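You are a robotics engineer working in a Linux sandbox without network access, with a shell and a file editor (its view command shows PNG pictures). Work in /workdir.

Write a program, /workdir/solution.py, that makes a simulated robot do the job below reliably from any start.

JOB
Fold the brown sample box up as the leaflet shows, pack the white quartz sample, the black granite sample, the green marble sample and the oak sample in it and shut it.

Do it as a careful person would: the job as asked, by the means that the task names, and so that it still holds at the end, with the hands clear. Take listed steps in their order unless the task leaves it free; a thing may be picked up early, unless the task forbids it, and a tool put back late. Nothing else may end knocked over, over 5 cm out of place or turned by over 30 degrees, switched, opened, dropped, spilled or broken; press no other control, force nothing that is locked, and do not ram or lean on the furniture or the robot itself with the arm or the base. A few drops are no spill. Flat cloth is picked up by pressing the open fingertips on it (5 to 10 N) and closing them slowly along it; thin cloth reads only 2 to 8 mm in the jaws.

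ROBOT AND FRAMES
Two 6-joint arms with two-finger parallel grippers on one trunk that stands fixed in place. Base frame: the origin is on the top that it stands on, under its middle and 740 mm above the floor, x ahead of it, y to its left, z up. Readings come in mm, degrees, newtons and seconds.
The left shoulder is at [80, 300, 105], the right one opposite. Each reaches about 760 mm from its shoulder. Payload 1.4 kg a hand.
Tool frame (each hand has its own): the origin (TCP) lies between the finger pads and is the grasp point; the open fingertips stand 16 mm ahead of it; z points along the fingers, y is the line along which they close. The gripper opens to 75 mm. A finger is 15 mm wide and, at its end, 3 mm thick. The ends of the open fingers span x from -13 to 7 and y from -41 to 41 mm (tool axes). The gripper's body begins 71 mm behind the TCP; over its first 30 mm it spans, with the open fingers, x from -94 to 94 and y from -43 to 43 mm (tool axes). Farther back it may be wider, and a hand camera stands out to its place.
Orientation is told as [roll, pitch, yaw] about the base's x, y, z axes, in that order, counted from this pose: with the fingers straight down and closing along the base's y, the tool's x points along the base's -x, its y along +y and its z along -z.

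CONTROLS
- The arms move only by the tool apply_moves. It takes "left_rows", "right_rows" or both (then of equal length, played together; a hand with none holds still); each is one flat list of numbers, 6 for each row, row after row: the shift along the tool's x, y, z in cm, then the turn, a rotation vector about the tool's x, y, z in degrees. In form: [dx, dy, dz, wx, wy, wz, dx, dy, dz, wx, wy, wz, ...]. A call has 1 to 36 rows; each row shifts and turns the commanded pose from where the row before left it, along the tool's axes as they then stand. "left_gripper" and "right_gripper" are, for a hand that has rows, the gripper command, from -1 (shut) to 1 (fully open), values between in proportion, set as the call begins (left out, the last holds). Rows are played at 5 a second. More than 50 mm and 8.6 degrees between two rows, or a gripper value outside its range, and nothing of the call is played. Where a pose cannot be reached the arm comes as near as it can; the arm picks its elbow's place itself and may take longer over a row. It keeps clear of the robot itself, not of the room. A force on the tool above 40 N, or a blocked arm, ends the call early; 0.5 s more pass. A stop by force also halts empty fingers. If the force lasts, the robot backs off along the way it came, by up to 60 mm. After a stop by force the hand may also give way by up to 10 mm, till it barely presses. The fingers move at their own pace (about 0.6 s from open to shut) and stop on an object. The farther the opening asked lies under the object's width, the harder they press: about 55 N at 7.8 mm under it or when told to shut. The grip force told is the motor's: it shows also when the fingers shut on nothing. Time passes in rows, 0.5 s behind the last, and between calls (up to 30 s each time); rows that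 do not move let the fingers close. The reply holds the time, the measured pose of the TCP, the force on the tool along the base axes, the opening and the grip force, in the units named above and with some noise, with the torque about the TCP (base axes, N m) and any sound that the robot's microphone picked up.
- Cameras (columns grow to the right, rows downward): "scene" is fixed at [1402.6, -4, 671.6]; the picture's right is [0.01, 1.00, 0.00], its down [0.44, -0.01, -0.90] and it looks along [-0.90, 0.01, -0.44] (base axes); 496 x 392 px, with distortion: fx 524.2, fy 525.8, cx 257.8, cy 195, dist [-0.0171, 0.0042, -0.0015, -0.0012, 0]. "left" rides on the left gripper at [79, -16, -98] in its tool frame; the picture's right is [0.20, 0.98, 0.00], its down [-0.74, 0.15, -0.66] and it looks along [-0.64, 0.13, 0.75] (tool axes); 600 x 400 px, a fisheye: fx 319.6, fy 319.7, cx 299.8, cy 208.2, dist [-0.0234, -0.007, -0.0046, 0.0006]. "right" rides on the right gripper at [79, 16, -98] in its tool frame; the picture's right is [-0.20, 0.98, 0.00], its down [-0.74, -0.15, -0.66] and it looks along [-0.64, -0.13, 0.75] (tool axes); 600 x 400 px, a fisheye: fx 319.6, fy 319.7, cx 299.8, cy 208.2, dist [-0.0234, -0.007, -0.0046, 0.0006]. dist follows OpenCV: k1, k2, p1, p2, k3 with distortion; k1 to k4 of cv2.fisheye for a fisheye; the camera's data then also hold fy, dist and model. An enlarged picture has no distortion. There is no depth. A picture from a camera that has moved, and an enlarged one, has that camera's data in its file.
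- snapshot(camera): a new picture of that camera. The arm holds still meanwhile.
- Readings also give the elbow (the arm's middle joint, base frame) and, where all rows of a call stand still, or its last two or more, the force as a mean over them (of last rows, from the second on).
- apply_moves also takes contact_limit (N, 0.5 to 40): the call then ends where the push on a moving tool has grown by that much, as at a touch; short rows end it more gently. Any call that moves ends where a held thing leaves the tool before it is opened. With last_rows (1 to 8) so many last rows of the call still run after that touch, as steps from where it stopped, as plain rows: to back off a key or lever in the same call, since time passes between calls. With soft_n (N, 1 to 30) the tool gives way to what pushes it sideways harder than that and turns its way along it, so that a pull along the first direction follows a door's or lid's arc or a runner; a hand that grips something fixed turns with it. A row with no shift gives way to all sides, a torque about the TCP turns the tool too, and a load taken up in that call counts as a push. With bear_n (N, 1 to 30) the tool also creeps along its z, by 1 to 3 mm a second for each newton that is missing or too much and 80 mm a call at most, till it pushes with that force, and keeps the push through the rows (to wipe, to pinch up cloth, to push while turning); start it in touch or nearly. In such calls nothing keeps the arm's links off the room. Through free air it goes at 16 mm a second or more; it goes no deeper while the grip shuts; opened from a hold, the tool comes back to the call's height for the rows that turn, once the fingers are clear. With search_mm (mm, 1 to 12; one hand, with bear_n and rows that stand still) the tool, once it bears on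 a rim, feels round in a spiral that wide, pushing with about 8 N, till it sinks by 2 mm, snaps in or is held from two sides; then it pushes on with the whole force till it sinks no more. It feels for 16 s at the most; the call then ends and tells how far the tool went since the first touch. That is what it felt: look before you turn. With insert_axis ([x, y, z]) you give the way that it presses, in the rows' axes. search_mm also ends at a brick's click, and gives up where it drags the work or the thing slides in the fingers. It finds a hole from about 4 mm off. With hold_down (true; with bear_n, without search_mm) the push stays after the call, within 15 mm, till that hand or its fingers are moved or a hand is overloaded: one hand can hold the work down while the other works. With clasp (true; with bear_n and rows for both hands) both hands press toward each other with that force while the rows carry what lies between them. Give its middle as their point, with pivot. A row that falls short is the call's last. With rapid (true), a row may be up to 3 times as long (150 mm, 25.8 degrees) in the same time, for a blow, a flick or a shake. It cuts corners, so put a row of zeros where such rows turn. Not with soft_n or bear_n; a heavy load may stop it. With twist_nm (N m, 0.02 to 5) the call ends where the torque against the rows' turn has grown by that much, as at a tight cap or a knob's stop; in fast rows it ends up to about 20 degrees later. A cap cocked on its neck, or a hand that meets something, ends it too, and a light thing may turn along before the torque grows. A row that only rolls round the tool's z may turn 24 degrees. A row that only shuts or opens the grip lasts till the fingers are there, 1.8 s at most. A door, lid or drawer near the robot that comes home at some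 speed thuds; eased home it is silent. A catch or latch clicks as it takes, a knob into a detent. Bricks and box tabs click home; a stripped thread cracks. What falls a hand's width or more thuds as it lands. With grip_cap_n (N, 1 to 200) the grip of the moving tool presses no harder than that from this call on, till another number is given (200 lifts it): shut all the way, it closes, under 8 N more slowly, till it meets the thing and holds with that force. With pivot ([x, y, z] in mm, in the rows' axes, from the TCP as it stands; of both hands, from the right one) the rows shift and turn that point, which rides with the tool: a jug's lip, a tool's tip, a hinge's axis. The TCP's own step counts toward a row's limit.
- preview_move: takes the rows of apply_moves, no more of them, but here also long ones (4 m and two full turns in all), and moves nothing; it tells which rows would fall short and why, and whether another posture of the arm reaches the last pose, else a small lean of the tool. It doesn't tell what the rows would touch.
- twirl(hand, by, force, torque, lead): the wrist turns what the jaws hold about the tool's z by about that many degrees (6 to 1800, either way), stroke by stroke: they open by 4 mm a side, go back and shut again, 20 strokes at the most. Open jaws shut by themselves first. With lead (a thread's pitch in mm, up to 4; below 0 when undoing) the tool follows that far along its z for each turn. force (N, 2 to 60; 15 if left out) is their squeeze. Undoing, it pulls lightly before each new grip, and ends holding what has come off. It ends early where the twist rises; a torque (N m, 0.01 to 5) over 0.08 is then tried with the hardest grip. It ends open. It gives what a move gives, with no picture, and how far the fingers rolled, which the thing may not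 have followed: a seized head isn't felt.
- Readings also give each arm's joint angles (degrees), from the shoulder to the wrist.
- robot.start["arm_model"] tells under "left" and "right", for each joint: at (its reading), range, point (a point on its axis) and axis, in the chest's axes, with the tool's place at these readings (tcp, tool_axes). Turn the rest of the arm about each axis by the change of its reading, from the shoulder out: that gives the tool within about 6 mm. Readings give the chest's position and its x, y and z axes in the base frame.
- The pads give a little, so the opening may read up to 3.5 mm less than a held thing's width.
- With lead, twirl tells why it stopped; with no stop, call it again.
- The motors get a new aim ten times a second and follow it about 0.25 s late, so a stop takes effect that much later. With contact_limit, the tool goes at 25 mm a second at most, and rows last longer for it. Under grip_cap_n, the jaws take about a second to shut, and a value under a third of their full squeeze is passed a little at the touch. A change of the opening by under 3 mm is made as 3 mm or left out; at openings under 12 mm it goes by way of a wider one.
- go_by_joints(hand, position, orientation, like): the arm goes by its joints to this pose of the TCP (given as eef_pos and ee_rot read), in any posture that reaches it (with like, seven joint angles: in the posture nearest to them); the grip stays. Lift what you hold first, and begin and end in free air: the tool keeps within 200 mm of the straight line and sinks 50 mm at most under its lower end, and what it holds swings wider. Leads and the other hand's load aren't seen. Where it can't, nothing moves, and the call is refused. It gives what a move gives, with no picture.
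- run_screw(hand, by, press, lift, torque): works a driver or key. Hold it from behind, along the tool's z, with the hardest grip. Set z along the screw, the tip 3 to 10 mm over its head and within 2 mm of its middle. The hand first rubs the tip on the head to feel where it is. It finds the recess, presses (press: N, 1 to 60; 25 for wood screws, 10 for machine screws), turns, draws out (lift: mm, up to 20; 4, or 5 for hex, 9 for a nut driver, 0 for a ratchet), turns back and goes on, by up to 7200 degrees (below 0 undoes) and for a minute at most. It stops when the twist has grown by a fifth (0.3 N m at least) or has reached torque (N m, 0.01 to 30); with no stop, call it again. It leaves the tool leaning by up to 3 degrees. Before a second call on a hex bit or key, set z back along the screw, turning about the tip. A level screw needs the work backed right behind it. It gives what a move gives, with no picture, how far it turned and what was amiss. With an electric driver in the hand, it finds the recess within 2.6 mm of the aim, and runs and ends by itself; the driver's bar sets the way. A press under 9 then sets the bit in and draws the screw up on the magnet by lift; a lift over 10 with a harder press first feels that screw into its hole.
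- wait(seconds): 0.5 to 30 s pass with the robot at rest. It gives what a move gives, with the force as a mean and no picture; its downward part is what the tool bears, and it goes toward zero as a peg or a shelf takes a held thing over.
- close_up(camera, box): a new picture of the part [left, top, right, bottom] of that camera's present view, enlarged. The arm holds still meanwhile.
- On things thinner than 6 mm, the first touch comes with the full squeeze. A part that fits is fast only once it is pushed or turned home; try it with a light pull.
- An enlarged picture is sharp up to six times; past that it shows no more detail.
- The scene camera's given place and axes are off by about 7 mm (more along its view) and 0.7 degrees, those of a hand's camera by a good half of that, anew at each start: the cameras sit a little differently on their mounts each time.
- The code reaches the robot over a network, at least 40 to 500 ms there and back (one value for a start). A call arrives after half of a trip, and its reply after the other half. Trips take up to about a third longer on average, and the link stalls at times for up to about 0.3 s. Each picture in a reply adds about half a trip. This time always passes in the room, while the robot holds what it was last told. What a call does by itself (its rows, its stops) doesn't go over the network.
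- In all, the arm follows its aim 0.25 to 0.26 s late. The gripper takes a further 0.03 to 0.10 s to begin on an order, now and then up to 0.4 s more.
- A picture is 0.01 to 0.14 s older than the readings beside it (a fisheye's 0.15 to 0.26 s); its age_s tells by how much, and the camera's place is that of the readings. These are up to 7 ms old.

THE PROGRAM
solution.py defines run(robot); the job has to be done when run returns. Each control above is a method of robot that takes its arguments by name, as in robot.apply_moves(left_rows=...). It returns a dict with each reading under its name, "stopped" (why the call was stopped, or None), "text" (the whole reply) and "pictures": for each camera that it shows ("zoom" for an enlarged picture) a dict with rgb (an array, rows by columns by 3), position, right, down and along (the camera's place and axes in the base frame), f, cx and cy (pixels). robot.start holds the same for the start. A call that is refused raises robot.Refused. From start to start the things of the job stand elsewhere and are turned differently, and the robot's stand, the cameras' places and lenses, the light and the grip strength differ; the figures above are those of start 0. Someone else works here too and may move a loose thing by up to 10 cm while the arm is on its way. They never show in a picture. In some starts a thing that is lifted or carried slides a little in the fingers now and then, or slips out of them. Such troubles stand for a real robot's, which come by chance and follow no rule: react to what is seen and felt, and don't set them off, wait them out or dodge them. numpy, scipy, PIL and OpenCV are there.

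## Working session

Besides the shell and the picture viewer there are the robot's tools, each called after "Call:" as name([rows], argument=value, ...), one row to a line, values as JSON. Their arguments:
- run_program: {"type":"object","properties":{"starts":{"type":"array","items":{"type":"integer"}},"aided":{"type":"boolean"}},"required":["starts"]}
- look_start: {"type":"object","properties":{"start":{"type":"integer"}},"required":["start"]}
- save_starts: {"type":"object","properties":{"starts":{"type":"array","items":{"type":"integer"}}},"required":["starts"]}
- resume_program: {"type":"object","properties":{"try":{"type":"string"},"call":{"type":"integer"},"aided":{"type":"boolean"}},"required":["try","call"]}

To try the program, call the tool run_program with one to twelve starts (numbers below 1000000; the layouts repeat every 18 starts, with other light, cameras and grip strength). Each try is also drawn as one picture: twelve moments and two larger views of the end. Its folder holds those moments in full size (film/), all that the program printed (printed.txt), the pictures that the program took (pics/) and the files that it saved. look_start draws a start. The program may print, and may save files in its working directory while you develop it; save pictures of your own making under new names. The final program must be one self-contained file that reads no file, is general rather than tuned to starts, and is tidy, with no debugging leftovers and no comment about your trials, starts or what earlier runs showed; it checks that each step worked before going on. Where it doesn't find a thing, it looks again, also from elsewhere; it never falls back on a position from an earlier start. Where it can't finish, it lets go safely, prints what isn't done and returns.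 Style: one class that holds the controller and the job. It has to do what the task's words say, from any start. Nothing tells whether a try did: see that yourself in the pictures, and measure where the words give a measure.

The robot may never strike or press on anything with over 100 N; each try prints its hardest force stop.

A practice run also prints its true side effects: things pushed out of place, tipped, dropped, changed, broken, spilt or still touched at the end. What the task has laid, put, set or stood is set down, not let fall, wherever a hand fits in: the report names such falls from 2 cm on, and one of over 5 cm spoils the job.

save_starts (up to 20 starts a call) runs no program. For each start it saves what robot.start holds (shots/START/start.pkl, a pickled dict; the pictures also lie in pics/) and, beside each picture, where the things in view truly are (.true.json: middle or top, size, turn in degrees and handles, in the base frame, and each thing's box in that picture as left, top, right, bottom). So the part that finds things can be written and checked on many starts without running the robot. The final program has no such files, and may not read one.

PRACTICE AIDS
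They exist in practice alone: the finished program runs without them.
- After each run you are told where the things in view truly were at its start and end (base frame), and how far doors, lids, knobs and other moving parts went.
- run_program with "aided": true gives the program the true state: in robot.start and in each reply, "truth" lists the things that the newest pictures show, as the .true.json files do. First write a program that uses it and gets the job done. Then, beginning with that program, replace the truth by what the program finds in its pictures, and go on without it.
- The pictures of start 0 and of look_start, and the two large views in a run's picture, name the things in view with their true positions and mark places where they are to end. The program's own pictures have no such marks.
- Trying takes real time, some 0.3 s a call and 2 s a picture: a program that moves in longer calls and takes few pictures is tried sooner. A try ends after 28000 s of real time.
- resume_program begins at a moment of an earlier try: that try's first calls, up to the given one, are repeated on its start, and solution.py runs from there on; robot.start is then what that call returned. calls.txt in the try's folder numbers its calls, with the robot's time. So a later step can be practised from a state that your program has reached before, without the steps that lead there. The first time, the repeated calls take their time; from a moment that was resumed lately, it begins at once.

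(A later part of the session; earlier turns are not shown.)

Call:
run_program(starts=[109,116,118,113,121,112,117,115,123,111], aided=true)

```text
start 109: the program ran to its end; ended at 1225 s after 505 calls; force stops 0; side effects: none; picture: runs/111_start109/film.png
truly, at the start (base frame, mm): brown sample box middle [280.0, -74.0, 2.0], turned 75.0 degrees; white quartz sample middle [493.0, 182.0, 14.0], turned -52.0 degrees; brown sample box inside top [279.0, -74.0, 3.0], turned 75.0 degrees; black granite sample middle [474.0, 59.0, 14.0], turned -52.0 degrees; green marble sample middle [546.0, 123.0, 14.0], turned -44.0 degrees; oak sample middle [421.0, 118.0, 14.0], turned -51.0 degrees; brown sample box left front ear middle [353.0, -198.0, 2.0], turned to -0.0 degrees (shut 90.0, open 0.0); brown sample box inner wall middle [430.0, -114.0, 2.0], turned to 0.0 degrees (shut 90.0, open 0.0); brown sample box left side middle [254.0, -172.0, 2.0], turned to -0.0 degrees (shut 90.0, open 0.0); brown sample box wall top middle [404.0, -107.0, 2.0], turned to -0.0 degrees (shut 90.0, open 0.0); blue sample tray middle [484.0, 120.0, 6.0], turned -48.0 degrees; brown sample box front wall middle [378.0, -100.0, 2.0], turned to -0.0 degrees (shut 90.0, open 0.0); red t-shirt middle [184.0, 496.0, 34.0], its own corners (two of the hem, then the upper outer ends) [[221.0, 501.0, 1.0], [173.0, 468.0, 1.0], [140.0, 406.0, 1.0], [189.0, 562.0, 1.0]], the middle of its top edge [157.0, 474.0, 60.0], 17% lying open; brown sample box left back ear middle [158.0, -146.0, 2.0], turned to 0.0 degrees (shut 90.0, open 0.0); brown sample box right side middle [306.0, 23.0, 2.0], turned to -0.0 degrees (shut 90.0, open 0.0); brown sample box right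 front ear middle [405.0, -4.0, 2.0], turned to -0.0 degrees (shut 90.0, open 0.0)
truly, at the end (base frame, mm): brown sample box middle [254.0, -124.0, 2.0], turned 1.0 degrees; white quartz sample middle [220.0, -97.0, 13.0], turned -88.0 degrees; green marble sample middle [222.0, -161.0, 13.0], turned -89.0 degrees; oak sample middle [278.0, -160.0, 13.0], turned -88.0 degrees; red t-shirt middle [184.0, 496.0, 34.0], its own corners (two of the hem, then the upper outer ends) [[221.0, 501.0, 1.0], [173.0, 468.0, 1.0], [140.0, 406.0, 1.0], [189.0, 562.0, 1.0]], the middle of its top edge [157.0, 474.0, 60.0], 17% lying open; brown sample box wall top middle [255.0, -197.0, 50.0], turned to 82.7 degrees (shut 90.0, open 0.0); brown sample box front wall middle [255.0, -200.0, 26.0], turned to 89.4 degrees (shut 90.0, open 0.0); brown sample box inner wall middle [255.0, -193.0, 27.0], turned to 96.4 degrees (shut 90.0, open 0.0); brown sample box lid flap middle [255.0, -189.0, 30.0], turned to 87.2 degrees (shut 90.0, open 0.0); brown sample box left front ear middle [208.0, -198.0, 26.0], turned to 89.6 degrees (shut 90.0, open 0.0); brown sample box right front ear middle [303.0, -196.0, 26.0], turned to 89.6 degrees (shut 90.0, open 0.0); brown sample box lid middle [254.0, -116.0, 50.0], turned to 92.4 degrees (shut 90.0, open 0.0); brown sample box left lid wing middle [184.0, -121.0, 32.0], turned to 96.0 degrees (shut 90.0, open 0.0); brown sample box right lid wing middle [324.0, -119.0, 32.0], turned to 97.3 degrees (shut 90.0, open 0.0); brown sample box left side middle [177.0, -125.0, 26.0], turned to 89.2 degrees (shut 90.0, open 0.0); brown sample box right side middle [331.0, -123.0, 26.0], turned to 89.3 degrees (shut 90.0, open 0.0)
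truly, parts that move: brown sample box left front ear turns from 90 (shut) to 0 (open) degrees: -0 at the start, -5.2 to 158.2 on the way, 89.6 at the end; brown sample box inner wall turns from 90 (shut) to 0 (open) degrees: 0 at the start, -8.7 to 106.4 on the way, 96.4 at the end; brown sample box left side turns from 90 (shut) to 0 (open) degrees: -0 at the start, -0 to 137 on the way, 89.2 at the end; brown sample box wall top turns from 90 (shut) to 0 (open) degrees: -0 at the start, -0 to 119.6 on the way, 82.7 at the end; brown sample box front wall turns from 90 (shut) to 0 (open) degrees: -0 at the start, -0 to 90.8 on the way, 89.4 at the end; brown sample box left back ear turns from 90 (shut) to 0 (open) degrees: 0 at the start, -5.1 to 172.1 on the way, 89.5 at the end; brown sample box right side turns from 90 (shut) to 0 (open) degrees: -0 at the start, -0 to 137.3 on the way, 89.3 at the end; brown sample box right front ear turns from 90 (shut) to 0 (open) degrees: -0 at the start, -5.7 to 160.1 on the way, 89.6 at the end
END [('fold the right side up', 2)] after shut the lid

start 116: the program ran to its end; ended at 1353 s after 580 calls; force stops 0; side effects: none; picture: runs/111_start116/film.png
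truly, at the start (base frame, mm): brown sample box middle [280.0, -238.0, 2.0], turned 28.0 degrees; white quartz sample middle [465.0, 1.0, 14.0], turned 139.0 degrees; brown sample box inside top [279.0, -236.0, 3.0], turned 28.0 degrees; black granite sample middle [460.0, 126.0, 14.0], turned 139.0 degrees; green marble sample middle [402.0, 50.0, 14.0], turned 147.0 degrees; oak sample middle [524.0, 77.0, 14.0], turned 140.0 degrees; brown sample box right front ear middle [416.0, -282.0, 2.0], turned to -0.0 degrees (shut 90.0, open 0.0); brown sample box front wall middle [326.0, -327.0, 2.0], turned to -0.0 degrees (shut 90.0, open 0.0); brown sample box wall top middle [339.0, -351.0, 2.0], turned to -0.0 degrees (shut 90.0, open 0.0); brown sample box inner wall middle [352.0, -375.0, 2.0], turned to 0.0 degrees (shut 90.0, open 0.0); brown sample box right side middle [369.0, -191.0, 2.0], turned to -0.0 degrees (shut 90.0, open 0.0); brown sample box left front ear middle [238.0, -375.0, 2.0], turned to -0.0 degrees (shut 90.0, open 0.0); brown sample box left side middle [191.0, -284.0, 2.0], turned to -0.0 degrees (shut 90.0, open 0.0); brown sample box right back ear middle [323.0, -103.0, 2.0], turned to 0.0 degrees (shut 90.0, open 0.0); brown sample box back wall middle [233.0, -148.0, 2.0], turned to -0.0 degrees (shut 90.0, open 0.0); red t-shirt middle [184.0, 425.0, 34.0], its own corners (two of the hem, then the upper outer ends) [[221.0, 431.0, 1.0], [173.0, 397.0, 1.0], [140.0, 336.0, 1.0], [189.0, 491.0, 1.0]], the middle of its top edge [157.0, 403.0, 60.0], 17% lying open
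truly, at the end (base frame, mm): brown sample box middle [204.0, -140.0, 2.0], turned 0.0 degrees; green marble sample middle [174.0, -169.0, 13.0], turned 0.0 degrees; red t-shirt middle [184.0, 425.0, 34.0], its own corners (two of the hem, then the upper outer ends) [[221.0, 431.0, 1.0], [173.0, 397.0, 1.0], [140.0, 336.0, 1.0], [189.0, 491.0, 1.0]], the middle of its top edge [157.0, 403.0, 60.0], 17% lying open; brown sample box wall top middle [204.0, -214.0, 50.0], turned to 81.9 degrees (shut 90.0, open 0.0); brown sample box front wall middle [204.0, -217.0, 26.0], turned to 89.5 degrees (shut 90.0, open 0.0); brown sample box lid flap middle [204.0, -206.0, 31.0], turned to 87.4 degrees (shut 90.0, open 0.0); brown sample box inner wall middle [204.0, -210.0, 27.0], turned to 97.2 degrees (shut 90.0, open 0.0); brown sample box left front ear middle [156.0, -214.0, 26.0], turned to 89.6 degrees (shut 90.0, open 0.0); brown sample box lid middle [204.0, -133.0, 50.0], turned to 92.2 degrees (shut 90.0, open 0.0); brown sample box right lid wing middle [274.0, -136.0, 32.0], turned to 96.3 degrees (shut 90.0, open 0.0); brown sample box right side middle [281.0, -140.0, 26.0], turned to 89.1 degrees (shut 90.0, open 0.0); brown sample box left lid wing middle [134.0, -137.0, 32.0], turned to 96.5 degrees (shut 90.0, open 0.0); brown sample box left side middle [127.0, -141.0, 26.0], turned to 89.3 degrees (shut 90.0, open 0.0); brown sample box back wall middle [204.0, -63.0, 26.0], turned to 87.4 degrees (shut 90.0, open 0.0); brown sample box left back ear middle [154.0, -67.0, 26.0], turned to 89.4 degrees (shut 90.0, open 0.0)
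truly, parts that move: brown sample box right front ear turns from 90 (shut) to 0 (open) degrees: -0 at the start, -2.5 to 160.7 on the way, 89.6 at the end; brown sample box front wall turns from 90 (shut) to 0 (open) degrees: -0 at the start, -0.1 to 91 on the way, 89.5 at the end; brown sample box wall top turns from 90 (shut) to 0 (open) degrees: -0 at the start, -0 to 118.8 on the way, 81.9 at the end; brown sample box inner wall turns from 90 (shut) to 0 (open) degrees: 0 at the start, -8.4 to 109.5 on the way, 97.2 at the end; brown sample box right side turns from 90 (shut) to 0 (open) degrees: -0 at the start, -0 to 135.7 on the way, 89.1 at the end; brown sample box left front ear turns from 90 (shut) to 0 (open) degrees: -0 at the start, -7.3 to 162 on the way, 89.6 at the end; brown sample box left side turns from 90 (shut) to 0 (open) degrees: -0 at the start, -0 to 138 on the way, 89.3 at the end; brown sample box right back ear turns from 90 (shut) to 0 (open) degrees: 0 at the start, -2.5 to 172.1 on the way, 90.7 at the end
END [('fold the left side up', 2), ('fold the right side up', 2), ('pack the black granite sample', 4)] after shut the lid

start 118: the program did not end by itself; ended at 27 s after 16 calls; force stops 0; side effects: none; picture: runs/111_start118/film.png
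truly, at the start (base frame, mm): brown sample box middle [245.0, -124.0, 2.0], turned 178.0 degrees; white quartz sample middle [502.0, 89.0, 14.0], turned 172.0 degrees; brown sample box inside top [245.0, -126.0, 3.0], turned 178.0 degrees; black granite sample middle [429.0, 191.0, 14.0], turned 172.0 degrees; green marble sample middle [422.0, 95.0, 14.0], turned 180.0 degrees; oak sample middle [509.0, 185.0, 14.0], turned 173.0 degrees; brown sample box left lid wing middle [327.0, -327.0, 2.0], turned to 0.0 degrees (shut 90.0, open 0.0); brown sample box left back ear middle [341.0, -228.0, 2.0], turned to 0.0 degrees (shut 90.0, open 0.0); brown sample box lid middle [237.0, -320.0, 2.0], turned to 0.0 degrees (shut 90.0, open 0.0); blue sample tray middle [465.0, 140.0, 6.0], turned 176.0 degrees; brown sample box back wall middle [241.0, -225.0, 2.0], turned to -0.0 degrees (shut 90.0, open 0.0); brown sample box left side middle [345.0, -128.0, 2.0], turned to -0.0 degrees (shut 90.0, open 0.0); brown sample box lid flap middle [233.0, -411.0, 2.0], turned to 0.0 degrees (shut 90.0, open 0.0); red t-shirt middle [184.0, 425.0, 34.0], its own corners (two of the hem, then the upper outer ends) [[221.0, 431.0, 1.0], [173.0, 397.0, 1.0], [140.0, 336.0, 1.0], [189.0, 491.0, 1.0]], the middle of its top edge [157.0, 403.0, 60.0], 17% lying open; brown sample box right lid wing middle [146.0, -320.0, 2.0], turned to 0.0 degrees (shut 90.0, open 0.0); brown sample box right back ear middle [140.0, -220.0, 2.0], turned to 0.0 degrees (shut 90.0, open 0.0)
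truly, at the end (base frame, mm): brown sample box middle [245.0, -124.0, 2.0], turned 178.0 degrees; white quartz sample middle [502.0, 89.0, 14.0], turned 172.0 degrees; brown sample box inside top [245.0, -126.0, 3.0], turned 178.0 degrees; black granite sample middle [429.0, 191.0, 14.0], turned 172.0 degrees; green marble sample middle [422.0, 95.0, 14.0], turned 180.0 degrees; oak sample middle [509.0, 185.0, 14.0], turned 173.0 degrees; red t-shirt middle [184.0, 425.0, 34.0], its own corners (two of the hem, then the upper outer ends) [[221.0, 431.0, 1.0], [173.0, 397.0, 1.0], [140.0, 336.0, 1.0], [189.0, 491.0, 1.0]], the middle of its top edge [157.0, 403.0, 60.0], 17% lying open; brown sample box lid flap middle [233.0, -411.0, 2.0], turned to 0.0 degrees (shut 90.0, open 0.0); brown sample box lid middle [237.0, -320.0, 2.0], turned to 0.0 degrees (shut 90.0, open 0.0); brown sample box left lid wing middle [327.0, -327.0, 2.0], turned to 0.0 degrees (shut 90.0, open 0.0); brown sample box right lid wing middle [146.0, -320.0, 2.0], turned to 0.0 degrees (shut 90.0, open 0.0); brown sample box back wall middle [241.0, -225.0, 2.0], turned to -0.0 degrees (shut 90.0, open 0.0); brown sample box left back ear middle [341.0, -228.0, 2.0], turned to 0.0 degrees (shut 90.0, open 0.0); brown sample box right back ear middle [140.0, -220.0, 2.0], turned to 0.0 degrees (shut 90.0, open 0.0); brown sample box left side middle [345.0, -128.0, 2.0], turned to -0.0 degrees (shut 90.0, open 0.0); brown sample box right side middle [144.0, -120.0, 2.0], turned to -0.0 degrees (shut 90.0, open 0.0)
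truly, parts that move: brown sample box left lid wing turns from 90 (shut) to 0 (open) degrees: 0 at the start, 0 to 0 on the way, 0 at the end; brown sample box left back ear turns from 90 (shut) to 0 (open) degrees: 0 at the start, 0 to 0 on the way, 0 at the end; brown sample box lid turns from 90 (shut) to 0 (open) degrees: 0 at the start, 0 to 0 on the way, 0 at the end; brown sample box back wall turns from 90 (shut) to 0 (open) degrees: -0 at the start, -0 to -0 on the way, -0 at the end; brown sample box left side turns from 90 (shut) to 0 (open) degrees: -0 at the start, -0 to -0 on the way, -0 at the end; brown sample box lid flap turns from 90 (shut) to 0 (open) degrees: 0 at the start, 0 to 0 on the way, 0 at the end; brown sample box right lid wing turns from 90 (shut) to 0 (open) degrees: 0 at the start, 0 to 0 on the way, 0 at the end; brown sample box right back ear turns from 90 (shut) to 0 (open) degrees: 0 at the start, 0 to 0 on the way, 0 at the end

start 113: the program ran to its end; ended at 1365 s after 524 calls; force stops 0; side effects: none; picture: runs/111_start113/film.png
truly, at the start (base frame, mm): brown sample box middle [244.0, 43.0, 2.0], turned -115.0 degrees; white quartz sample middle [189.0, -234.0, 14.0], turned 24.0 degrees; black granite sample middle [305.0, -282.0, 14.0], turned 24.0 degrees; green marble sample middle [260.0, -197.0, 14.0], turned 32.0 degrees; oak sample middle [234.0, -319.0, 14.0], turned 25.0 degrees; box leaflet middle [354.0, 428.0, 133.0], turned -85.0 degrees; blue sample tray middle [247.0, -258.0, 6.0], turned 28.0 degrees; brown sample box right lid wing middle [386.0, -124.0, 2.0], turned to 0.0 degrees (shut 90.0, open 0.0); brown sample box right back ear middle [292.0, -91.0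, 2.0], turned to 0.0 degrees (shut 90.0, open 0.0); brown sample box lid flap middle [504.0, -79.0, 2.0], turned to 0.0 degrees (shut 90.0, open 0.0); brown sample box lid middle [422.0, -41.0, 2.0], turned to 0.0 degrees (shut 90.0, open 0.0); red t-shirt middle [670.0, -331.0, 34.0], its own corners (two of the hem, then the upper outer ends) [[648.0, -361.0, 1.0], [659.0, -303.0, 1.0], [638.0, -237.0, 1.0], [714.0, -381.0, 1.0]], the middle of its top edge [674.0, -296.0, 60.0], 17% lying open; brown sample box left front ear middle [194.0, 177.0, 2.0], turned to -0.0 degrees (shut 90.0, open 0.0); brown sample box back wall middle [335.0, 0.0, 2.0], turned to -0.0 degrees (shut 90.0, open 0.0); brown sample box right side middle [201.0, -48.0, 2.0], turned to -0.0 degrees (shut 90.0, open 0.0); brown sample box left side middle [287.0, 134.0, 2.0], turned to -0.0 degrees (shut 90.0, open 0.0)
truly, at the end (base frame, mm): brown sample box middle [403.0, -115.0, 2.0], turned 38.0 degrees; brown sample box inside top [402.0, -114.0, 3.0], turned 38.0 degrees; green marble sample middle [394.0, -152.0, 13.0], turned 128.0 degrees; box leaflet middle [354.0, 428.0, 133.0], turned -85.0 degrees; blue sample tray middle [247.0, -258.0, 6.0], turned 28.0 degrees; brown sample box left front ear middle [410.0, -202.0, 26.0], turned to 89.6 degrees (shut 90.0, open 0.0); brown sample box left side middle [342.0, -162.0, 26.0], turned to 89.1 degrees (shut 90.0, open 0.0); brown sample box left lid wing middle [344.0, -155.0, 33.0], turned to 93.9 degrees (shut 90.0, open 0.0); brown sample box wall top middle [448.0, -173.0, 50.0], turned to 83.9 degrees (shut 90.0, open 0.0); brown sample box lid flap middle [443.0, -167.0, 34.0], turned to 88.1 degrees (shut 90.0, open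 0.0); brown sample box front wall middle [450.0, -176.0, 26.0], turned to 89.4 degrees (shut 90.0, open 0.0); brown sample box inner wall middle [445.0, -170.0, 27.0], turned to 95.2 degrees (shut 90.0, open 0.0); brown sample box lid middle [398.0, -109.0, 51.0], turned to 91.3 degrees (shut 90.0, open 0.0); brown sample box left back ear middle [318.0, -87.0, 26.0], turned to 89.4 degrees (shut 90.0, open 0.0); brown sample box right front ear middle [485.0, -144.0, 26.0], turned to 89.6 degrees (shut 90.0, open 0.0); brown sample box back wall middle [355.0, -54.0, 26.0], turned to 87.3 degrees (shut 90.0, open 0.0)
truly, parts that move: brown sample box right lid wing turns from 90 (shut) to 0 (open) degrees: 0 at the start, 0 to 172 on the way, 96 at the end; brown sample box right back ear turns from 90 (shut) to 0 (open) degrees: 0 at the start, -7.6 to 172.1 on the way, 90.1 at the end; brown sample box lid flap turns from 90 (shut) to 0 (open) degrees: 0 at the start, -14.4 to 109 on the way, 88.1 at the end; brown sample box lid turns from 90 (shut) to 0 (open) degrees: 0 at the start, -1 to 91.3 on the way, 91.3 at the end; brown sample box left front ear turns from 90 (shut) to 0 (open) degrees: -0 at the start, -4.2 to 161.3 on the way, 89.6 at the end; brown sample box back wall turns from 90 (shut) to 0 (open) degrees: -0 at the start, -0.6 to 88.7 on the way, 87.3 at the end; brown sample box right side turns from 90 (shut) to 0 (open) degrees: -0 at the start, -0 to 138.2 on the way, 88.9 at the end; brown sample box left side turns from 90 (shut) to 0 (open) degrees: -0 at the start, -0 to 136.6 on the way, 89.1 at the end
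END [('set the right wing', 2)] after shut the lid

start 121: the program ran to its end; ended at 1508 s after 615 calls; force stops 0; side effects: none; picture: runs/111_start121/film.png
truly, at the start (base frame, mm): brown sample box middle [174.0, -13.0, 2.0], turned -3.0 degrees; white quartz sample middle [231.0, -370.0, 14.0], turned 7.0 degrees; brown sample box inside top [174.0, -12.0, 3.0], turned -3.0 degrees; black granite sample middle [327.0, -448.0, 14.0], turned 7.0 degrees; green marble sample middle [309.0, -354.0, 14.0], turned 15.0 degrees; oak sample middle [249.0, -464.0, 14.0], turned 8.0 degrees; box leaflet middle [427.0, 208.0, 133.0], turned -96.0 degrees; brown sample box right lid wing middle [274.0, 182.0, 2.0], turned to 0.0 degrees (shut 90.0, open 0.0); brown sample box lid flap middle [187.0, 274.0, 2.0], turned to 0.0 degrees (shut 90.0, open 0.0); brown sample box lid middle [183.0, 183.0, 2.0], turned to 0.0 degrees (shut 90.0, open 0.0); brown sample box right back ear middle [279.0, 82.0, 2.0], turned to 0.0 degrees (shut 90.0, open 0.0); blue sample tray middle [279.0, -409.0, 6.0], turned 11.0 degrees; brown sample box left lid wing middle [93.0, 190.0, 2.0], turned to 0.0 degrees (shut 90.0, open 0.0); brown sample box back wall middle [179.0, 87.0, 2.0], turned to -0.0 degrees (shut 90.0, open 0.0); brown sample box left back ear middle [78.0, 91.0, 2.0], turned to 0.0 degrees (shut 90.0, open 0.0); brown sample box right side middle [275.0, -18.0, 2.0], turned to -0.0 degrees (shut 90.0, open 0.0)
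truly, at the end (base frame, mm): brown sample box middle [148.0, 39.0, 2.0], turned -156.0 degrees; white quartz sample middle [185.0, 25.0, 13.0], turned 25.0 degrees; brown sample box inside top [149.0, 38.0, 3.0], turned -156.0 degrees; black granite sample middle [132.0, 0.0, 13.0], turned 115.0 degrees; green marble sample middle [163.0, 79.0, 13.0], turned 115.0 degrees; oak sample middle [110.0, 54.0, 13.0], turned 114.0 degrees; blue sample tray middle [279.0, -409.0, 6.0], turned 11.0 degrees; box leaflet middle [427.0, 208.0, 133.0], turned -96.0 degrees; brown sample box wall top middle [118.0, 106.0, 50.0], turned to 83.1 degrees (shut 90.0, open 0.0); brown sample box front wall middle [117.0, 109.0, 26.0], turned to 89.4 degrees (shut 90.0, open 0.0); brown sample box inner wall middle [120.0, 103.0, 27.0], turned to 96.0 degrees (shut 90.0, open 0.0); brown sample box lid flap middle [122.0, 99.0, 28.0], turned to 86.5 degrees (shut 90.0, open 0.0); brown sample box left side middle [218.0, 71.0, 26.0], turned to 89.4 degrees (shut 90.0, open 0.0); brown sample box left lid wing middle [214.0, 64.0, 30.0], turned to 96.4 degrees (shut 90.0, open 0.0); brown sample box lid middle [151.0, 33.0, 49.0], turned to 93.2 degrees (shut 90.0, open 0.0); brown sample box right back ear middle [133.0, -48.0, 26.0], turned to 89.8 degrees (shut 90.0, open 0.0)
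truly, parts that move: brown sample box right lid wing turns from 90 (shut) to 0 (open) degrees: 0 at the start, -0.8 to 172 on the way, 96.6 at the end; brown sample box lid flap turns from 90 (shut) to 0 (open) degrees: 0 at the start, -14.1 to 113 on the way, 86.5 at the end; brown sample box lid turns from 90 (shut) to 0 (open) degrees: 0 at the start, -0.8 to 93.2 on the way, 93.2 at the end; brown sample box right back ear turns from 90 (shut) to 0 (open) degrees: 0 at the start, -4.4 to 172 on the way, 89.8 at the end; brown sample box left lid wing turns from 90 (shut) to 0 (open) degrees: 0 at the start, -0.6 to 172 on the way, 96.4 at the end; brown sample box back wall turns from 90 (shut) to 0 (open) degrees: -0 at the start, -0.9 to 90.6 on the way, 87.5 at the end; brown sample box left back ear turns from 90 (shut) to 0 (open) degrees: 0 at the start, -7.3 to 172.1 on the way, 89.8 at the end; brown sample box right side turns from 90 (shut) to 0 (open) degrees: -0 at the start, -0 to 136.7 on the way, 89.4 at the end
END [('fold the right side up', 2), ('fold the left side up', 2)] after shut the lid

start 112: the program ran to its end; ended at 1325 s after 525 calls; force stops 0; side effects: none; picture: runs/111_start112/film.png
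truly, at the start (base frame, mm): brown sample box middle [270.0, -59.0, 2.0], turned 39.0 degrees; white quartz sample middle [480.0, 184.0, 14.0], turned -15.0 degrees; brown sample box inside top [269.0, -58.0, 3.0], turned 39.0 degrees; black granite sample middle [541.0, 75.0, 14.0], turned -15.0 degrees; green marble sample middle [559.0, 169.0, 14.0], turned -7.0 degrees; oak sample middle [463.0, 89.0, 14.0], turned -14.0 degrees; brown sample box inner wall middle [367.0, -180.0, 2.0], turned to 0.0 degrees (shut 90.0, open 0.0); brown sample box wall top middle [350.0, -159.0, 2.0], turned to -0.0 degrees (shut 90.0, open 0.0); brown sample box left front ear middle [255.0, -202.0, 2.0], turned to -0.0 degrees (shut 90.0, open 0.0); brown sample box front wall middle [333.0, -137.0, 2.0], turned to -0.0 degrees (shut 90.0, open 0.0); blue sample tray middle [511.0, 129.0, 6.0], turned -11.0 degrees; brown sample box right front ear middle [412.0, -76.0, 2.0], turned to -0.0 degrees (shut 90.0, open 0.0); brown sample box right lid wing middle [215.0, 153.0, 2.0], turned to 0.0 degrees (shut 90.0, open 0.0); brown sample box right back ear middle [285.0, 82.0, 2.0], turned to 0.0 degrees (shut 90.0, open 0.0); brown sample box left side middle [191.0, -122.0, 2.0], turned to -0.0 degrees (shut 90.0, open 0.0); red t-shirt middle [184.0, 496.0, 34.0], its own corners (two of the hem, then the upper outer ends) [[221.0, 501.0, 1.0], [173.0, 468.0, 1.0], [140.0, 406.0, 1.0], [189.0, 562.0, 1.0]], the middle of its top edge [157.0, 474.0, 60.0], 17% lying open
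truly, at the end (base frame, mm): brown sample box middle [303.0, 103.0, 2.0], turned 177.0 degrees; red t-shirt middle [184.0, 496.0, 34.0], its own corners (two of the hem, then the upper outer ends) [[221.0, 501.0, 1.0], [173.0, 468.0, 1.0], [140.0, 406.0, 1.0], [189.0, 562.0, 1.0]], the middle of its top edge [157.0, 474.0, 60.0], 17% lying open; brown sample box wall top middle [308.0, 177.0, 50.0], turned to 84.1 degrees (shut 90.0, open 0.0); brown sample box front wall middle [308.0, 180.0, 26.0], turned to 89.4 degrees (shut 90.0, open 0.0); brown sample box lid flap middle [307.0, 169.0, 34.0], turned to 88.2 degrees (shut 90.0, open 0.0); brown sample box inner wall middle [307.0, 173.0, 27.0], turned to 95.0 degrees (shut 90.0, open 0.0); brown sample box left front ear middle [355.0, 174.0, 26.0], turned to 89.6 degrees (shut 90.0, open 0.0); brown sample box lid middle [303.0, 96.0, 51.0], turned to 91.2 degrees (shut 90.0, open 0.0); brown sample box right lid wing middle [233.0, 104.0, 33.0], turned to 96.6 degrees (shut 90.0, open 0.0); brown sample box right side middle [227.0, 108.0, 26.0], turned to 89.0 degrees (shut 90.0, open 0.0); brown sample box left lid wing middle [373.0, 96.0, 33.0], turned to 97.0 degrees (shut 90.0, open 0.0); brown sample box left side middle [380.0, 99.0, 26.0], turned to 89.0 degrees (shut 90.0, open 0.0); brown sample box right back ear middle [249.0, 33.0, 26.0], turned to 89.4 degrees (shut 90.0, open 0.0); brown sample box back wall middle [299.0, 26.0, 26.0], turned to 87.3 degrees (shut 90.0, open 0.0); blue sample tray middle [511.0, 129.0, 6.0], turned -11.0 degrees
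truly, parts that move: brown sample box inner wall turns from 90 (shut) to 0 (open) degrees: 0 at the start, -7.1 to 108 on the way, 95 at the end; brown sample box wall top turns from 90 (shut) to 0 (open) degrees: -0 at the start, -0 to 120.7 on the way, 84.1 at the end; brown sample box left front ear turns from 90 (shut) to 0 (open) degrees: -0 at the start, -3.3 to 161.5 on the way, 89.6 at the end; brown sample box front wall turns from 90 (shut) to 0 (open) degrees: -0 at the start, -0 to 91.5 on the way, 89.4 at the end; brown sample box right front ear turns from 90 (shut) to 0 (open) degrees: -0 at the start, -5.5 to 159.4 on the way, 89.6 at the end; brown sample box right lid wing turns from 90 (shut) to 0 (open) degrees: 0 at the start, -0.5 to 172 on the way, 96.6 at the end; brown sample box right back ear turns from 90 (shut) to 0 (open) degrees: 0 at the start, -5.5 to 172.1 on the way, 89.4 at the end; brown sample box left side turns from 90 (shut) to 0 (open) degrees: -0 at the start, -0 to 136.1 on the way, 89 at the end
END [('fold the left side up', 2), ('fold the back wall up', 2), ('bend the left wing', 2)] after shut the lid

start 117: the program ran to its end; ended at 1271 s after 497 calls; force stops 0; side effects: none; picture: runs/111_start117/film.png
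truly, at the start (base frame, mm): brown sample box middle [307.0, -93.0, 2.0], turned 17.0 degrees; white quartz sample middle [560.0, 67.0, 14.0], turned -148.0 degrees; brown sample box inside top [307.0, -91.0, 3.0], turned 17.0 degrees; black granite sample middle [439.0, 97.0, 14.0], turned -148.0 degrees; green marble sample middle [495.0, 20.0, 14.0], turned -140.0 degrees; oak sample middle [503.0, 144.0, 14.0], turned -147.0 degrees; brown sample box inner wall middle [353.0, -241.0, 2.0], turned to 0.0 degrees (shut 90.0, open 0.0); brown sample box wall top middle [345.0, -216.0, 2.0], turned to -0.0 degrees (shut 90.0, open 0.0); brown sample box front wall middle [337.0, -189.0, 2.0], turned to -0.0 degrees (shut 90.0, open 0.0); brown sample box right front ear middle [434.0, -161.0, 2.0], turned to -0.0 degrees (shut 90.0, open 0.0); brown sample box left front ear middle [242.0, -221.0, 2.0], turned to -0.0 degrees (shut 90.0, open 0.0); brown sample box right lid wing middle [335.0, 124.0, 2.0], turned to 0.0 degrees (shut 90.0, open 0.0); brown sample box lid flap middle [223.0, 181.0, 2.0], turned to 0.0 degrees (shut 90.0, open 0.0); brown sample box right side middle [404.0, -63.0, 2.0], turned to -0.0 degrees (shut 90.0, open 0.0); red t-shirt middle [184.0, 425.0, 34.0], its own corners (two of the hem, then the upper outer ends) [[221.0, 431.0, 1.0], [173.0, 397.0, 1.0], [140.0, 336.0, 1.0], [189.0, 491.0, 1.0]], the middle of its top edge [157.0, 403.0, 60.0], 17% lying open; blue sample tray middle [499.0, 82.0, 6.0], turned -144.0 degrees
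truly, at the end (base frame, mm): brown sample box middle [213.0, 30.0, 2.0], turned -158.0 degrees; white quartz sample middle [252.0, 9.0, 13.0], turned -157.0 degrees; brown sample box inside top [214.0, 29.0, 3.0], turned -158.0 degrees; black granite sample middle [197.0, -17.0, 13.0], turned -157.0 degrees; green marble sample middle [227.0, 66.0, 13.0], turned -66.0 degrees; oak sample middle [178.0, 46.0, 13.0], turned -157.0 degrees; red t-shirt middle [184.0, 425.0, 34.0], its own corners (two of the hem, then the upper outer ends) [[221.0, 431.0, 1.0], [173.0, 397.0, 1.0], [140.0, 336.0, 1.0], [189.0, 491.0, 1.0]], the middle of its top edge [157.0, 403.0, 60.0], 17% lying open; brown sample box wall top middle [185.0, 98.0, 50.0], turned to 82.8 degrees (shut 90.0, open 0.0); brown sample box front wall middle [184.0, 101.0, 26.0], turned to 89.4 degrees (shut 90.0, open 0.0); brown sample box lid flap middle [189.0, 91.0, 34.0], turned to 88.3 degrees (shut 90.0, open 0.0); brown sample box inner wall middle [187.0, 95.0, 27.0], turned to 96.3 degrees (shut 90.0, open 0.0); brown sample box right back ear middle [195.0, -57.0, 26.0], turned to 89.4 degrees (shut 90.0, open 0.0); brown sample box back wall middle [243.0, -42.0, 26.0], turned to 87.3 degrees (shut 90.0, open 0.0); brown sample box left side middle [284.0, 59.0, 26.0], turned to 89.0 degrees (shut 90.0, open 0.0); brown sample box left lid wing middle [279.0, 53.0, 33.0], turned to 97.1 degrees (shut 90.0, open 0.0); brown sample box lid middle [216.0, 23.0, 52.0], turned to 91.0 degrees (shut 90.0, open 0.0)
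truly, parts that move: brown sample box inner wall turns from 90 (shut) to 0 (open) degrees: 0 at the start, -7.7 to 106.9 on the way, 96.3 at the end; brown sample box wall top turns from 90 (shut) to 0 (open) degrees: -0 at the start, -0 to 126.6 on the way, 82.8 at the end; brown sample box front wall turns from 90 (shut) to 0 (open) degrees: -0 at the start, -0 to 90.5 on the way, 89.4 at the end; brown sample box right front ear turns from 90 (shut) to 0 (open) degrees: -0 at the start, -6.5 to 161.4 on the way, 89.6 at the end; brown sample box left front ear turns from 90 (shut) to 0 (open) degrees: -0 at the start, -3.7 to 159.9 on the way, 89.6 at the end; brown sample box right lid wing turns from 90 (shut) to 0 (open) degrees: 0 at the start, 0 to 172 on the way, 97.3 at the end; brown sample box lid flap turns from 90 (shut) to 0 (open) degrees: 0 at the start, -12.8 to 111.2 on the way, 88.3 at the end; brown sample box right side turns from 90 (shut) to 0 (open) degrees: -0 at the start, -0 to 137.6 on the way, 89 at the end
END [] after shut the lid

start 115: the program ran to its end; ended at 1416 s after 516 calls; force stops 0; side effects: none; picture: runs/111_start115/film.png
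truly, at the start (base frame, mm): brown sample box middle [158.0, -195.0, 2.0], turned 139.0 degrees; white quartz sample middle [395.0, 144.0, 14.0], turned 144.0 degrees; brown sample box inside top [157.0, -197.0, 3.0], turned 139.0 degrees; black granite sample middle [379.0, 268.0, 14.0], turned 144.0 degrees; green marble sample middle [328.0, 187.0, 14.0], turned 152.0 degrees; oak sample middle [446.0, 226.0, 14.0], turned 145.0 degrees; blue sample tray middle [387.0, 206.0, 6.0], turned 148.0 degrees; brown sample box left front ear middle [301.0, -184.0, 2.0], turned to -0.0 degrees (shut 90.0, open 0.0); brown sample box left side middle [233.0, -262.0, 2.0], turned to -0.0 degrees (shut 90.0, open 0.0); brown sample box left back ear middle [167.0, -337.0, 2.0], turned to 0.0 degrees (shut 90.0, open 0.0); brown sample box front wall middle [224.0, -120.0, 2.0], turned to -0.0 degrees (shut 90.0, open 0.0); brown sample box wall top middle [242.0, -99.0, 2.0], turned to -0.0 degrees (shut 90.0, open 0.0); brown sample box inner wall middle [260.0, -79.0, 2.0], turned to 0.0 degrees (shut 90.0, open 0.0); brown sample box back wall middle [91.0, -271.0, 2.0], turned to -0.0 degrees (shut 90.0, open 0.0); brown sample box left lid wing middle [95.0, -405.0, 2.0], turned to 0.0 degrees (shut 90.0, open 0.0); brown sample box right front ear middle [149.0, -52.0, 2.0], turned to -0.0 degrees (shut 90.0, open 0.0)
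truly, at the end (base frame, mm): brown sample box middle [199.0, -136.0, 2.0], turned -1.0 degrees; green marble sample middle [172.0, -167.0, 13.0], turned 88.0 degrees; brown sample box wall top middle [198.0, -209.0, 50.0], turned to 85.7 degrees (shut 90.0, open 0.0); brown sample box front wall middle [198.0, -212.0, 26.0], turned to 89.4 degrees (shut 90.0, open 0.0); brown sample box lid flap middle [198.0, -201.0, 31.0], turned to 87.2 degrees (shut 90.0, open 0.0); brown sample box inner wall middle [198.0, -205.0, 26.0], turned to 93.4 degrees (shut 90.0, open 0.0); brown sample box left front ear middle [150.0, -208.0, 26.0], turned to 89.6 degrees (shut 90.0, open 0.0); red t-shirt middle [78.0, 531.0, 34.0], its own corners (two of the hem, then the upper outer ends) [[115.0, 537.0, 1.0], [67.0, 503.0, 1.0], [34.0, 442.0, 1.0], [83.0, 598.0, 1.0]], the middle of its top edge [51.0, 509.0, 60.0], 17% lying open; brown sample box lid middle [199.0, -128.0, 50.0], turned to 92.4 degrees (shut 90.0, open 0.0); brown sample box right lid wing middle [268.0, -132.0, 32.0], turned to 97.8 degrees (shut 90.0, open 0.0); brown sample box right side middle [276.0, -136.0, 26.0], turned to 89.2 degrees (shut 90.0, open 0.0); blue sample tray middle [387.0, 206.0, 6.0], turned 148.0 degrees; brown sample box left lid wing middle [130.0, -131.0, 32.0], turned to 98.1 degrees (shut 90.0, open 0.0); brown sample box left side middle [122.0, -135.0, 26.0], turned to 89.2 degrees (shut 90.0, open 0.0); brown sample box back wall middle [200.0, -58.0, 26.0], turned to 87.4 degrees (shut 90.0, open 0.0); brown sample box left back ear middle [150.0, -61.0, 26.0], turned to 89.5 degrees (shut 90.0, open 0.0)
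truly, parts that move: brown sample box left front ear turns from 90 (shut) to 0 (open) degrees: -0 at the start, -5.6 to 159.8 on the way, 89.6 at the end; brown sample box left side turns from 90 (shut) to 0 (open) degrees: -0 at the start, -0 to 137.2 on the way, 89.2 at the end; brown sample box left back ear turns from 90 (shut) to 0 (open) degrees: 0 at the start, -5.6 to 172.1 on the way, 89.5 at the end; brown sample box front wall turns from 90 (shut) to 0 (open) degrees: -0 at the start, -0 to 91.2 on the way, 89.4 at the end; brown sample box wall top turns from 90 (shut) to 0 (open) degrees: -0 at the start, -0 to 120.2 on the way, 85.7 at the end; brown sample box inner wall turns from 90 (shut) to 0 (open) degrees: 0 at the start, -7.4 to 105.8 on the way, 93.4 at the end; brown sample box back wall turns from 90 (shut) to 0 (open) degrees: -0 at the start, -0.3 to 90.6 on the way, 87.4 at the end; brown sample box left lid wing turns from 90 (shut) to 0 (open) degrees: 0 at the start, -0.7 to 172 on the way, 98.1 at the end
END [] after shut the lid

start 123: the program did not end by itself; ended at 1103 s after 464 calls; force stops 0; side effects: none; picture: runs/111_start123/film.png
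truly, at the start (base frame, mm): brown sample box middle [192.0, -73.0, 2.0], turned 35.0 degrees; white quartz sample middle [429.0, 108.0, 14.0], turned -151.0 degrees; brown sample box inside top [191.0, -71.0, 3.0], turned 35.0 degrees; black granite sample middle [310.0, 146.0, 14.0], turned -151.0 degrees; green marble sample middle [361.0, 65.0, 14.0], turned -143.0 degrees; oak sample middle [377.0, 189.0, 14.0], turned -150.0 degrees; brown sample box inner wall middle [281.0, -200.0, 2.0], turned to 0.0 degrees (shut 90.0, open 0.0); blue sample tray middle [369.0, 127.0, 6.0], turned -147.0 degrees; brown sample box wall top middle [265.0, -178.0, 2.0], turned to -0.0 degrees (shut 90.0, open 0.0); brown sample box front wall middle [249.0, -155.0, 2.0], turned to -0.0 degrees (shut 90.0, open 0.0); brown sample box right front ear middle [333.0, -99.0, 2.0], turned to -0.0 degrees (shut 90.0, open 0.0); brown sample box left front ear middle [168.0, -214.0, 2.0], turned to -0.0 degrees (shut 90.0, open 0.0); brown sample box right back ear middle [217.0, 67.0, 2.0], turned to 0.0 degrees (shut 90.0, open 0.0); brown sample box right side middle [274.0, -15.0, 2.0], turned to -0.0 degrees (shut 90.0, open 0.0); red t-shirt middle [149.0, 531.0, 34.0], its own corners (two of the hem, then the upper outer ends) [[186.0, 537.0, 1.0], [137.0, 503.0, 1.0], [105.0, 442.0, 1.0], [154.0, 598.0, 1.0]], the middle of its top edge [121.0, 509.0, 60.0], 17% lying open; brown sample box left side middle [109.0, -130.0, 2.0], turned to -0.0 degrees (shut 90.0, open 0.0)
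truly, at the end (base frame, mm): brown sample box middle [468.0, -62.0, 2.0], turned 130.0 degrees; white quartz sample middle [459.0, -109.0, 13.0], turned -141.0 degrees; brown sample box inside top [467.0, -63.0, 3.0], turned 130.0 degrees; black granite sample middle [311.0, 147.0, 14.0], turned -151.0 degrees; green marble sample middle [363.0, 67.0, 14.0], turned -143.0 degrees; oak sample middle [378.0, 191.0, 14.0], turned -150.0 degrees; brown sample box right side middle [419.0, -3.0, 26.0], turned to 88.8 degrees (shut 90.0, open 0.0); brown sample box right back ear middle [381.0, -70.0, 26.0], turned to 92.0 degrees (shut 90.0, open 0.0); brown sample box right front ear middle [494.0, 22.0, 26.0], turned to 89.6 degrees (shut 90.0, open 0.0); brown sample box wall top middle [525.0, -15.0, 50.0], turned to 79.9 degrees (shut 90.0, open 0.0); brown sample box inner wall middle [522.0, -17.0, 27.0], turned to 99.1 degrees (shut 90.0, open 0.0); brown sample box front wall middle [527.0, -13.0, 26.0], turned to 89.5 degrees (shut 90.0, open 0.0); brown sample box back wall middle [391.0, -126.0, 6.0], turned to 11.3 degrees (shut 90.0, open 0.0); brown sample box left back ear middle [444.0, -147.0, 26.0], turned to 90.5 degrees (shut 90.0, open 0.0); brown sample box right lid wing middle [275.0, -133.0, 43.0], turned to 97.8 degrees (shut 90.0, open 0.0); brown sample box left side middle [517.0, -121.0, 26.0], turned to 89.6 degrees (shut 90.0, open 0.0)
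truly, parts that move: brown sample box inner wall turns from 90 (shut) to 0 (open) degrees: 0 at the start, -8.9 to 107.7 on the way, 99.1 at the end; brown sample box wall top turns from 90 (shut) to 0 (open) degrees: -0 at the start, -0 to 119.2 on the way, 79.9 at the end; brown sample box front wall turns from 90 (shut) to 0 (open) degrees: -0 at the start, -0.1 to 91.2 on the way, 89.5 at the end; brown sample box right front ear turns from 90 (shut) to 0 (open) degrees: -0 at the start, -2.7 to 161.3 on the way, 89.6 at the end; brown sample box left front ear turns from 90 (shut) to 0 (open) degrees: -0 at the start, -5.1 to 161.2 on the way, 89.6 at the end; brown sample box right back ear turns from 90 (shut) to 0 (open) degrees: 0 at the start, -2.7 to 172.1 on the way, 92 at the end; brown sample box right side turns from 90 (shut) to 0 (open) degrees: -0 at the start, -0 to 135.8 on the way, 88.8 at the end; brown sample box left side turns from 90 (shut) to 0 (open) degrees: -0 at the start, -0 to 137 on the way, 89.6 at the end

start 111: the program ran to its end; ended at 1391 s after 568 calls; force stops 0; side effects: none; picture: runs/111_start111/film.png
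truly, at the start (base frame, mm): brown sample box middle [250.0, -185.0, 2.0], turned 131.0 degrees; white quartz sample middle [430.0, 1.0, 14.0], turned 41.0 degrees; brown sample box inside top [248.0, -186.0, 3.0], turned 131.0 degrees; black granite sample middle [555.0, -11.0, 14.0], turned 41.0 degrees; green marble sample middle [487.0, 57.0, 14.0], turned 49.0 degrees; oak sample middle [498.0, -67.0, 14.0], turned 42.0 degrees; brown sample box left side middle [316.0, -260.0, 2.0], turned to -0.0 degrees (shut 90.0, open 0.0); brown sample box left front ear middle [393.0, -193.0, 2.0], turned to -0.0 degrees (shut 90.0, open 0.0); brown sample box left back ear middle [241.0, -326.0, 2.0], turned to 0.0 degrees (shut 90.0, open 0.0); brown sample box front wall middle [325.0, -118.0, 2.0], turned to -0.0 degrees (shut 90.0, open 0.0); brown sample box wall top middle [346.0, -100.0, 2.0], turned to -0.0 degrees (shut 90.0, open 0.0); brown sample box inner wall middle [366.0, -82.0, 2.0], turned to 0.0 degrees (shut 90.0, open 0.0); brown sample box back wall middle [174.0, -251.0, 2.0], turned to -0.0 degrees (shut 90.0, open 0.0); red t-shirt middle [184.0, 425.0, 34.0], its own corners (two of the hem, then the upper outer ends) [[221.0, 431.0, 1.0], [173.0, 397.0, 1.0], [140.0, 336.0, 1.0], [189.0, 491.0, 1.0]], the middle of its top edge [157.0, 403.0, 60.0], 17% lying open; brown sample box left lid wing middle [159.0, -384.0, 2.0], turned to 0.0 degrees (shut 90.0, open 0.0); brown sample box right side middle [183.0, -109.0, 2.0], turned to -0.0 degrees (shut 90.0, open 0.0)
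truly, at the end (base frame, mm): brown sample box middle [256.0, -1.0, 2.0], turned -160.0 degrees; white quartz sample middle [297.0, -21.0, 13.0], turned 112.0 degrees; black granite sample middle [235.0, -34.0, 13.0], turned 112.0 degrees; green marble sample middle [276.0, 36.0, 13.0], turned 112.0 degrees; oak sample middle [219.0, 16.0, 13.0], turned 112.0 degrees; red t-shirt middle [184.0, 425.0, 34.0], its own corners (two of the hem, then the upper outer ends) [[221.0, 431.0, 1.0], [173.0, 397.0, 1.0], [140.0, 336.0, 1.0], [189.0, 491.0, 1.0]], the middle of its top edge [157.0, 403.0, 60.0], 17% lying open; brown sample box right back ear middle [235.0, -87.0, 25.0], turned to 89.4 degrees (shut 90.0, open 0.0); brown sample box wall top middle [230.0, 68.0, 50.0], turned to 85.4 degrees (shut 90.0, open 0.0); brown sample box back wall middle [283.0, -74.0, 26.0], turned to 87.3 degrees (shut 90.0, open 0.0); brown sample box front wall middle [229.0, 71.0, 26.0], turned to 89.4 degrees (shut 90.0, open 0.0); brown sample box lid flap middle [233.0, 60.0, 32.0], turned to 87.7 degrees (shut 90.0, open 0.0); brown sample box left back ear middle [328.0, -52.0, 26.0], turned to 89.4 degrees (shut 90.0, open 0.0); brown sample box right lid wing middle [192.0, -29.0, 33.0], turned to 96.7 degrees (shut 90.0, open 0.0); brown sample box left side middle [328.0, 26.0, 26.0], turned to 89.1 degrees (shut 90.0, open 0.0); brown sample box left lid wing middle [323.0, 20.0, 32.0], turned to 96.3 degrees (shut 90.0, open 0.0); brown sample box lid middle [258.0, -7.0, 51.0], turned to 91.7 degrees (shut 90.0, open 0.0)
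truly, parts that move: brown sample box left side turns from 90 (shut) to 0 (open) degrees: -0 at the start, -0 to 135.9 on the way, 89.1 at the end; brown sample box left front ear turns from 90 (shut) to 0 (open) degrees: -0 at the start, -2.8 to 159.4 on the way, 89.6 at the end; brown sample box left back ear turns from 90 (shut) to 0 (open) degrees: 0 at the start, -2.8 to 172.1 on the way, 89.4 at the end; brown sample box front wall turns from 90 (shut) to 0 (open) degrees: -0 at the start, -0 to 90.4 on the way, 89.4 at the end; brown sample box wall top turns from 90 (shut) to 0 (open) degrees: -0 at the start, -0 to 118.4 on the way, 85.4 at the end; brown sample box inner wall turns from 90 (shut) to 0 (open) degrees: 0 at the start, -7.9 to 110.1 on the way, 93.8 at the end; brown sample box back wall turns from 90 (shut) to 0 (open) degrees: -0 at the start, -1.1 to 90.5 on the way, 87.3 at the end; brown sample box left lid wing turns from 90 (shut) to 0 (open) degrees: 0 at the start, 0 to 172 on the way, 96.3 at the end
END [('fold the left side up', 2)] after shut the lid
```

```bash
cd /workdir; for s in 118 123; do echo == $s; tail -4 runs/111_start$s/log.txt | cut -c1-200; tail -5 runs/111_start$s/printed.txt | cut -c1-300; tail -2 runs/111_start$s/calls.txt; done; dmesg 2>/dev/null | tail -5; cat /sys/fs/cgroup/memory.events /sys/fs/cgroup/memory.max /sys/fs/cgroup/memory.peak 2>/dev/null; free -m; du -sh /workdir /tmp; df -h /workdir /tmp
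```

```text
== 118
15 26.9 s apply_moves
16 27.1 s close_up
== 123
[464 1102s] track at 468,-62,130 err -1,1,-0 s0.58/323 l0.55/324
[464 1102s] measure True 2 s0.58/323 l0.56/324
[464 1102s] inspect at 468,-62,130 err -1,1,-0 s0.58/323 l0.56/324
[464 1102s] STEP pack the black granite sample 1 cpu 230
463 1101.7 s snapshot
464 1102.6 s close_up
               total        used        free      shared  buff/cache   available
Mem:            3984         361        3512          13         345        3623
Swap:              0           0           0
4.0G	/workdir
15M	/tmp
Filesystem      Size  Used Avail Use% Mounted on
/dev/vda        252G  5.4G   76G   7% /
/dev/vda        252G  5.4G   76G   7% /du: cannot read directory '/tmp/bash_tool_d475024c-1fba-4c50-b25b-72ce9994d8e0': Permission denied
```

```bash
cd /workdir; grep -h "Trying\|Not done" runs/111_start*/log.txt -H | cut -c1-220; ps aux --sort=-rss | head -8 | cut -c1-160
```

```text
runs/111_start116/log.txt:Trying to pack the black granite sample: stopped in row 5 (left hand): the held thing left the tool; the commanded pose is now the measured one.
runs/111_start116/log.txt:Trying to pack the black granite sample: the black granite sample is not in the hand.
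runs/111_start116/log.txt:Trying to pack the black granite sample: the black granite sample is not in the hand.
USER       PID %CPU %MEM    VSZ   RSS TTY      STAT START   TIME COMMAND
root         1  0.3  0.3  68992 15796 ?        S<Ll Dec23   4:25 /process_api --firecracker-init --addr 0.0.0.0:2024 --max-ws-buffer-size 32768 --block-local-co
agent    19501  0.0  0.1   7112  4168 ?        R    17:38   0:00 ps aux --sort=-rss
agent      443  0.0  0.0   6088  3592 ?        Ss   Dec23   0:02 bash /dev/fd/3
agent    19496  0.0  0.0   6088  3328 ?        S    17:38   0:00 bash /dev/fd/3
agent    19503  0.0  0.0   7696  3272 ?        S    17:38   0:00 cut -c1-160
agent    19502  0.0  0.0   7696  3208 ?        S    17:38   0:00 head -8
```

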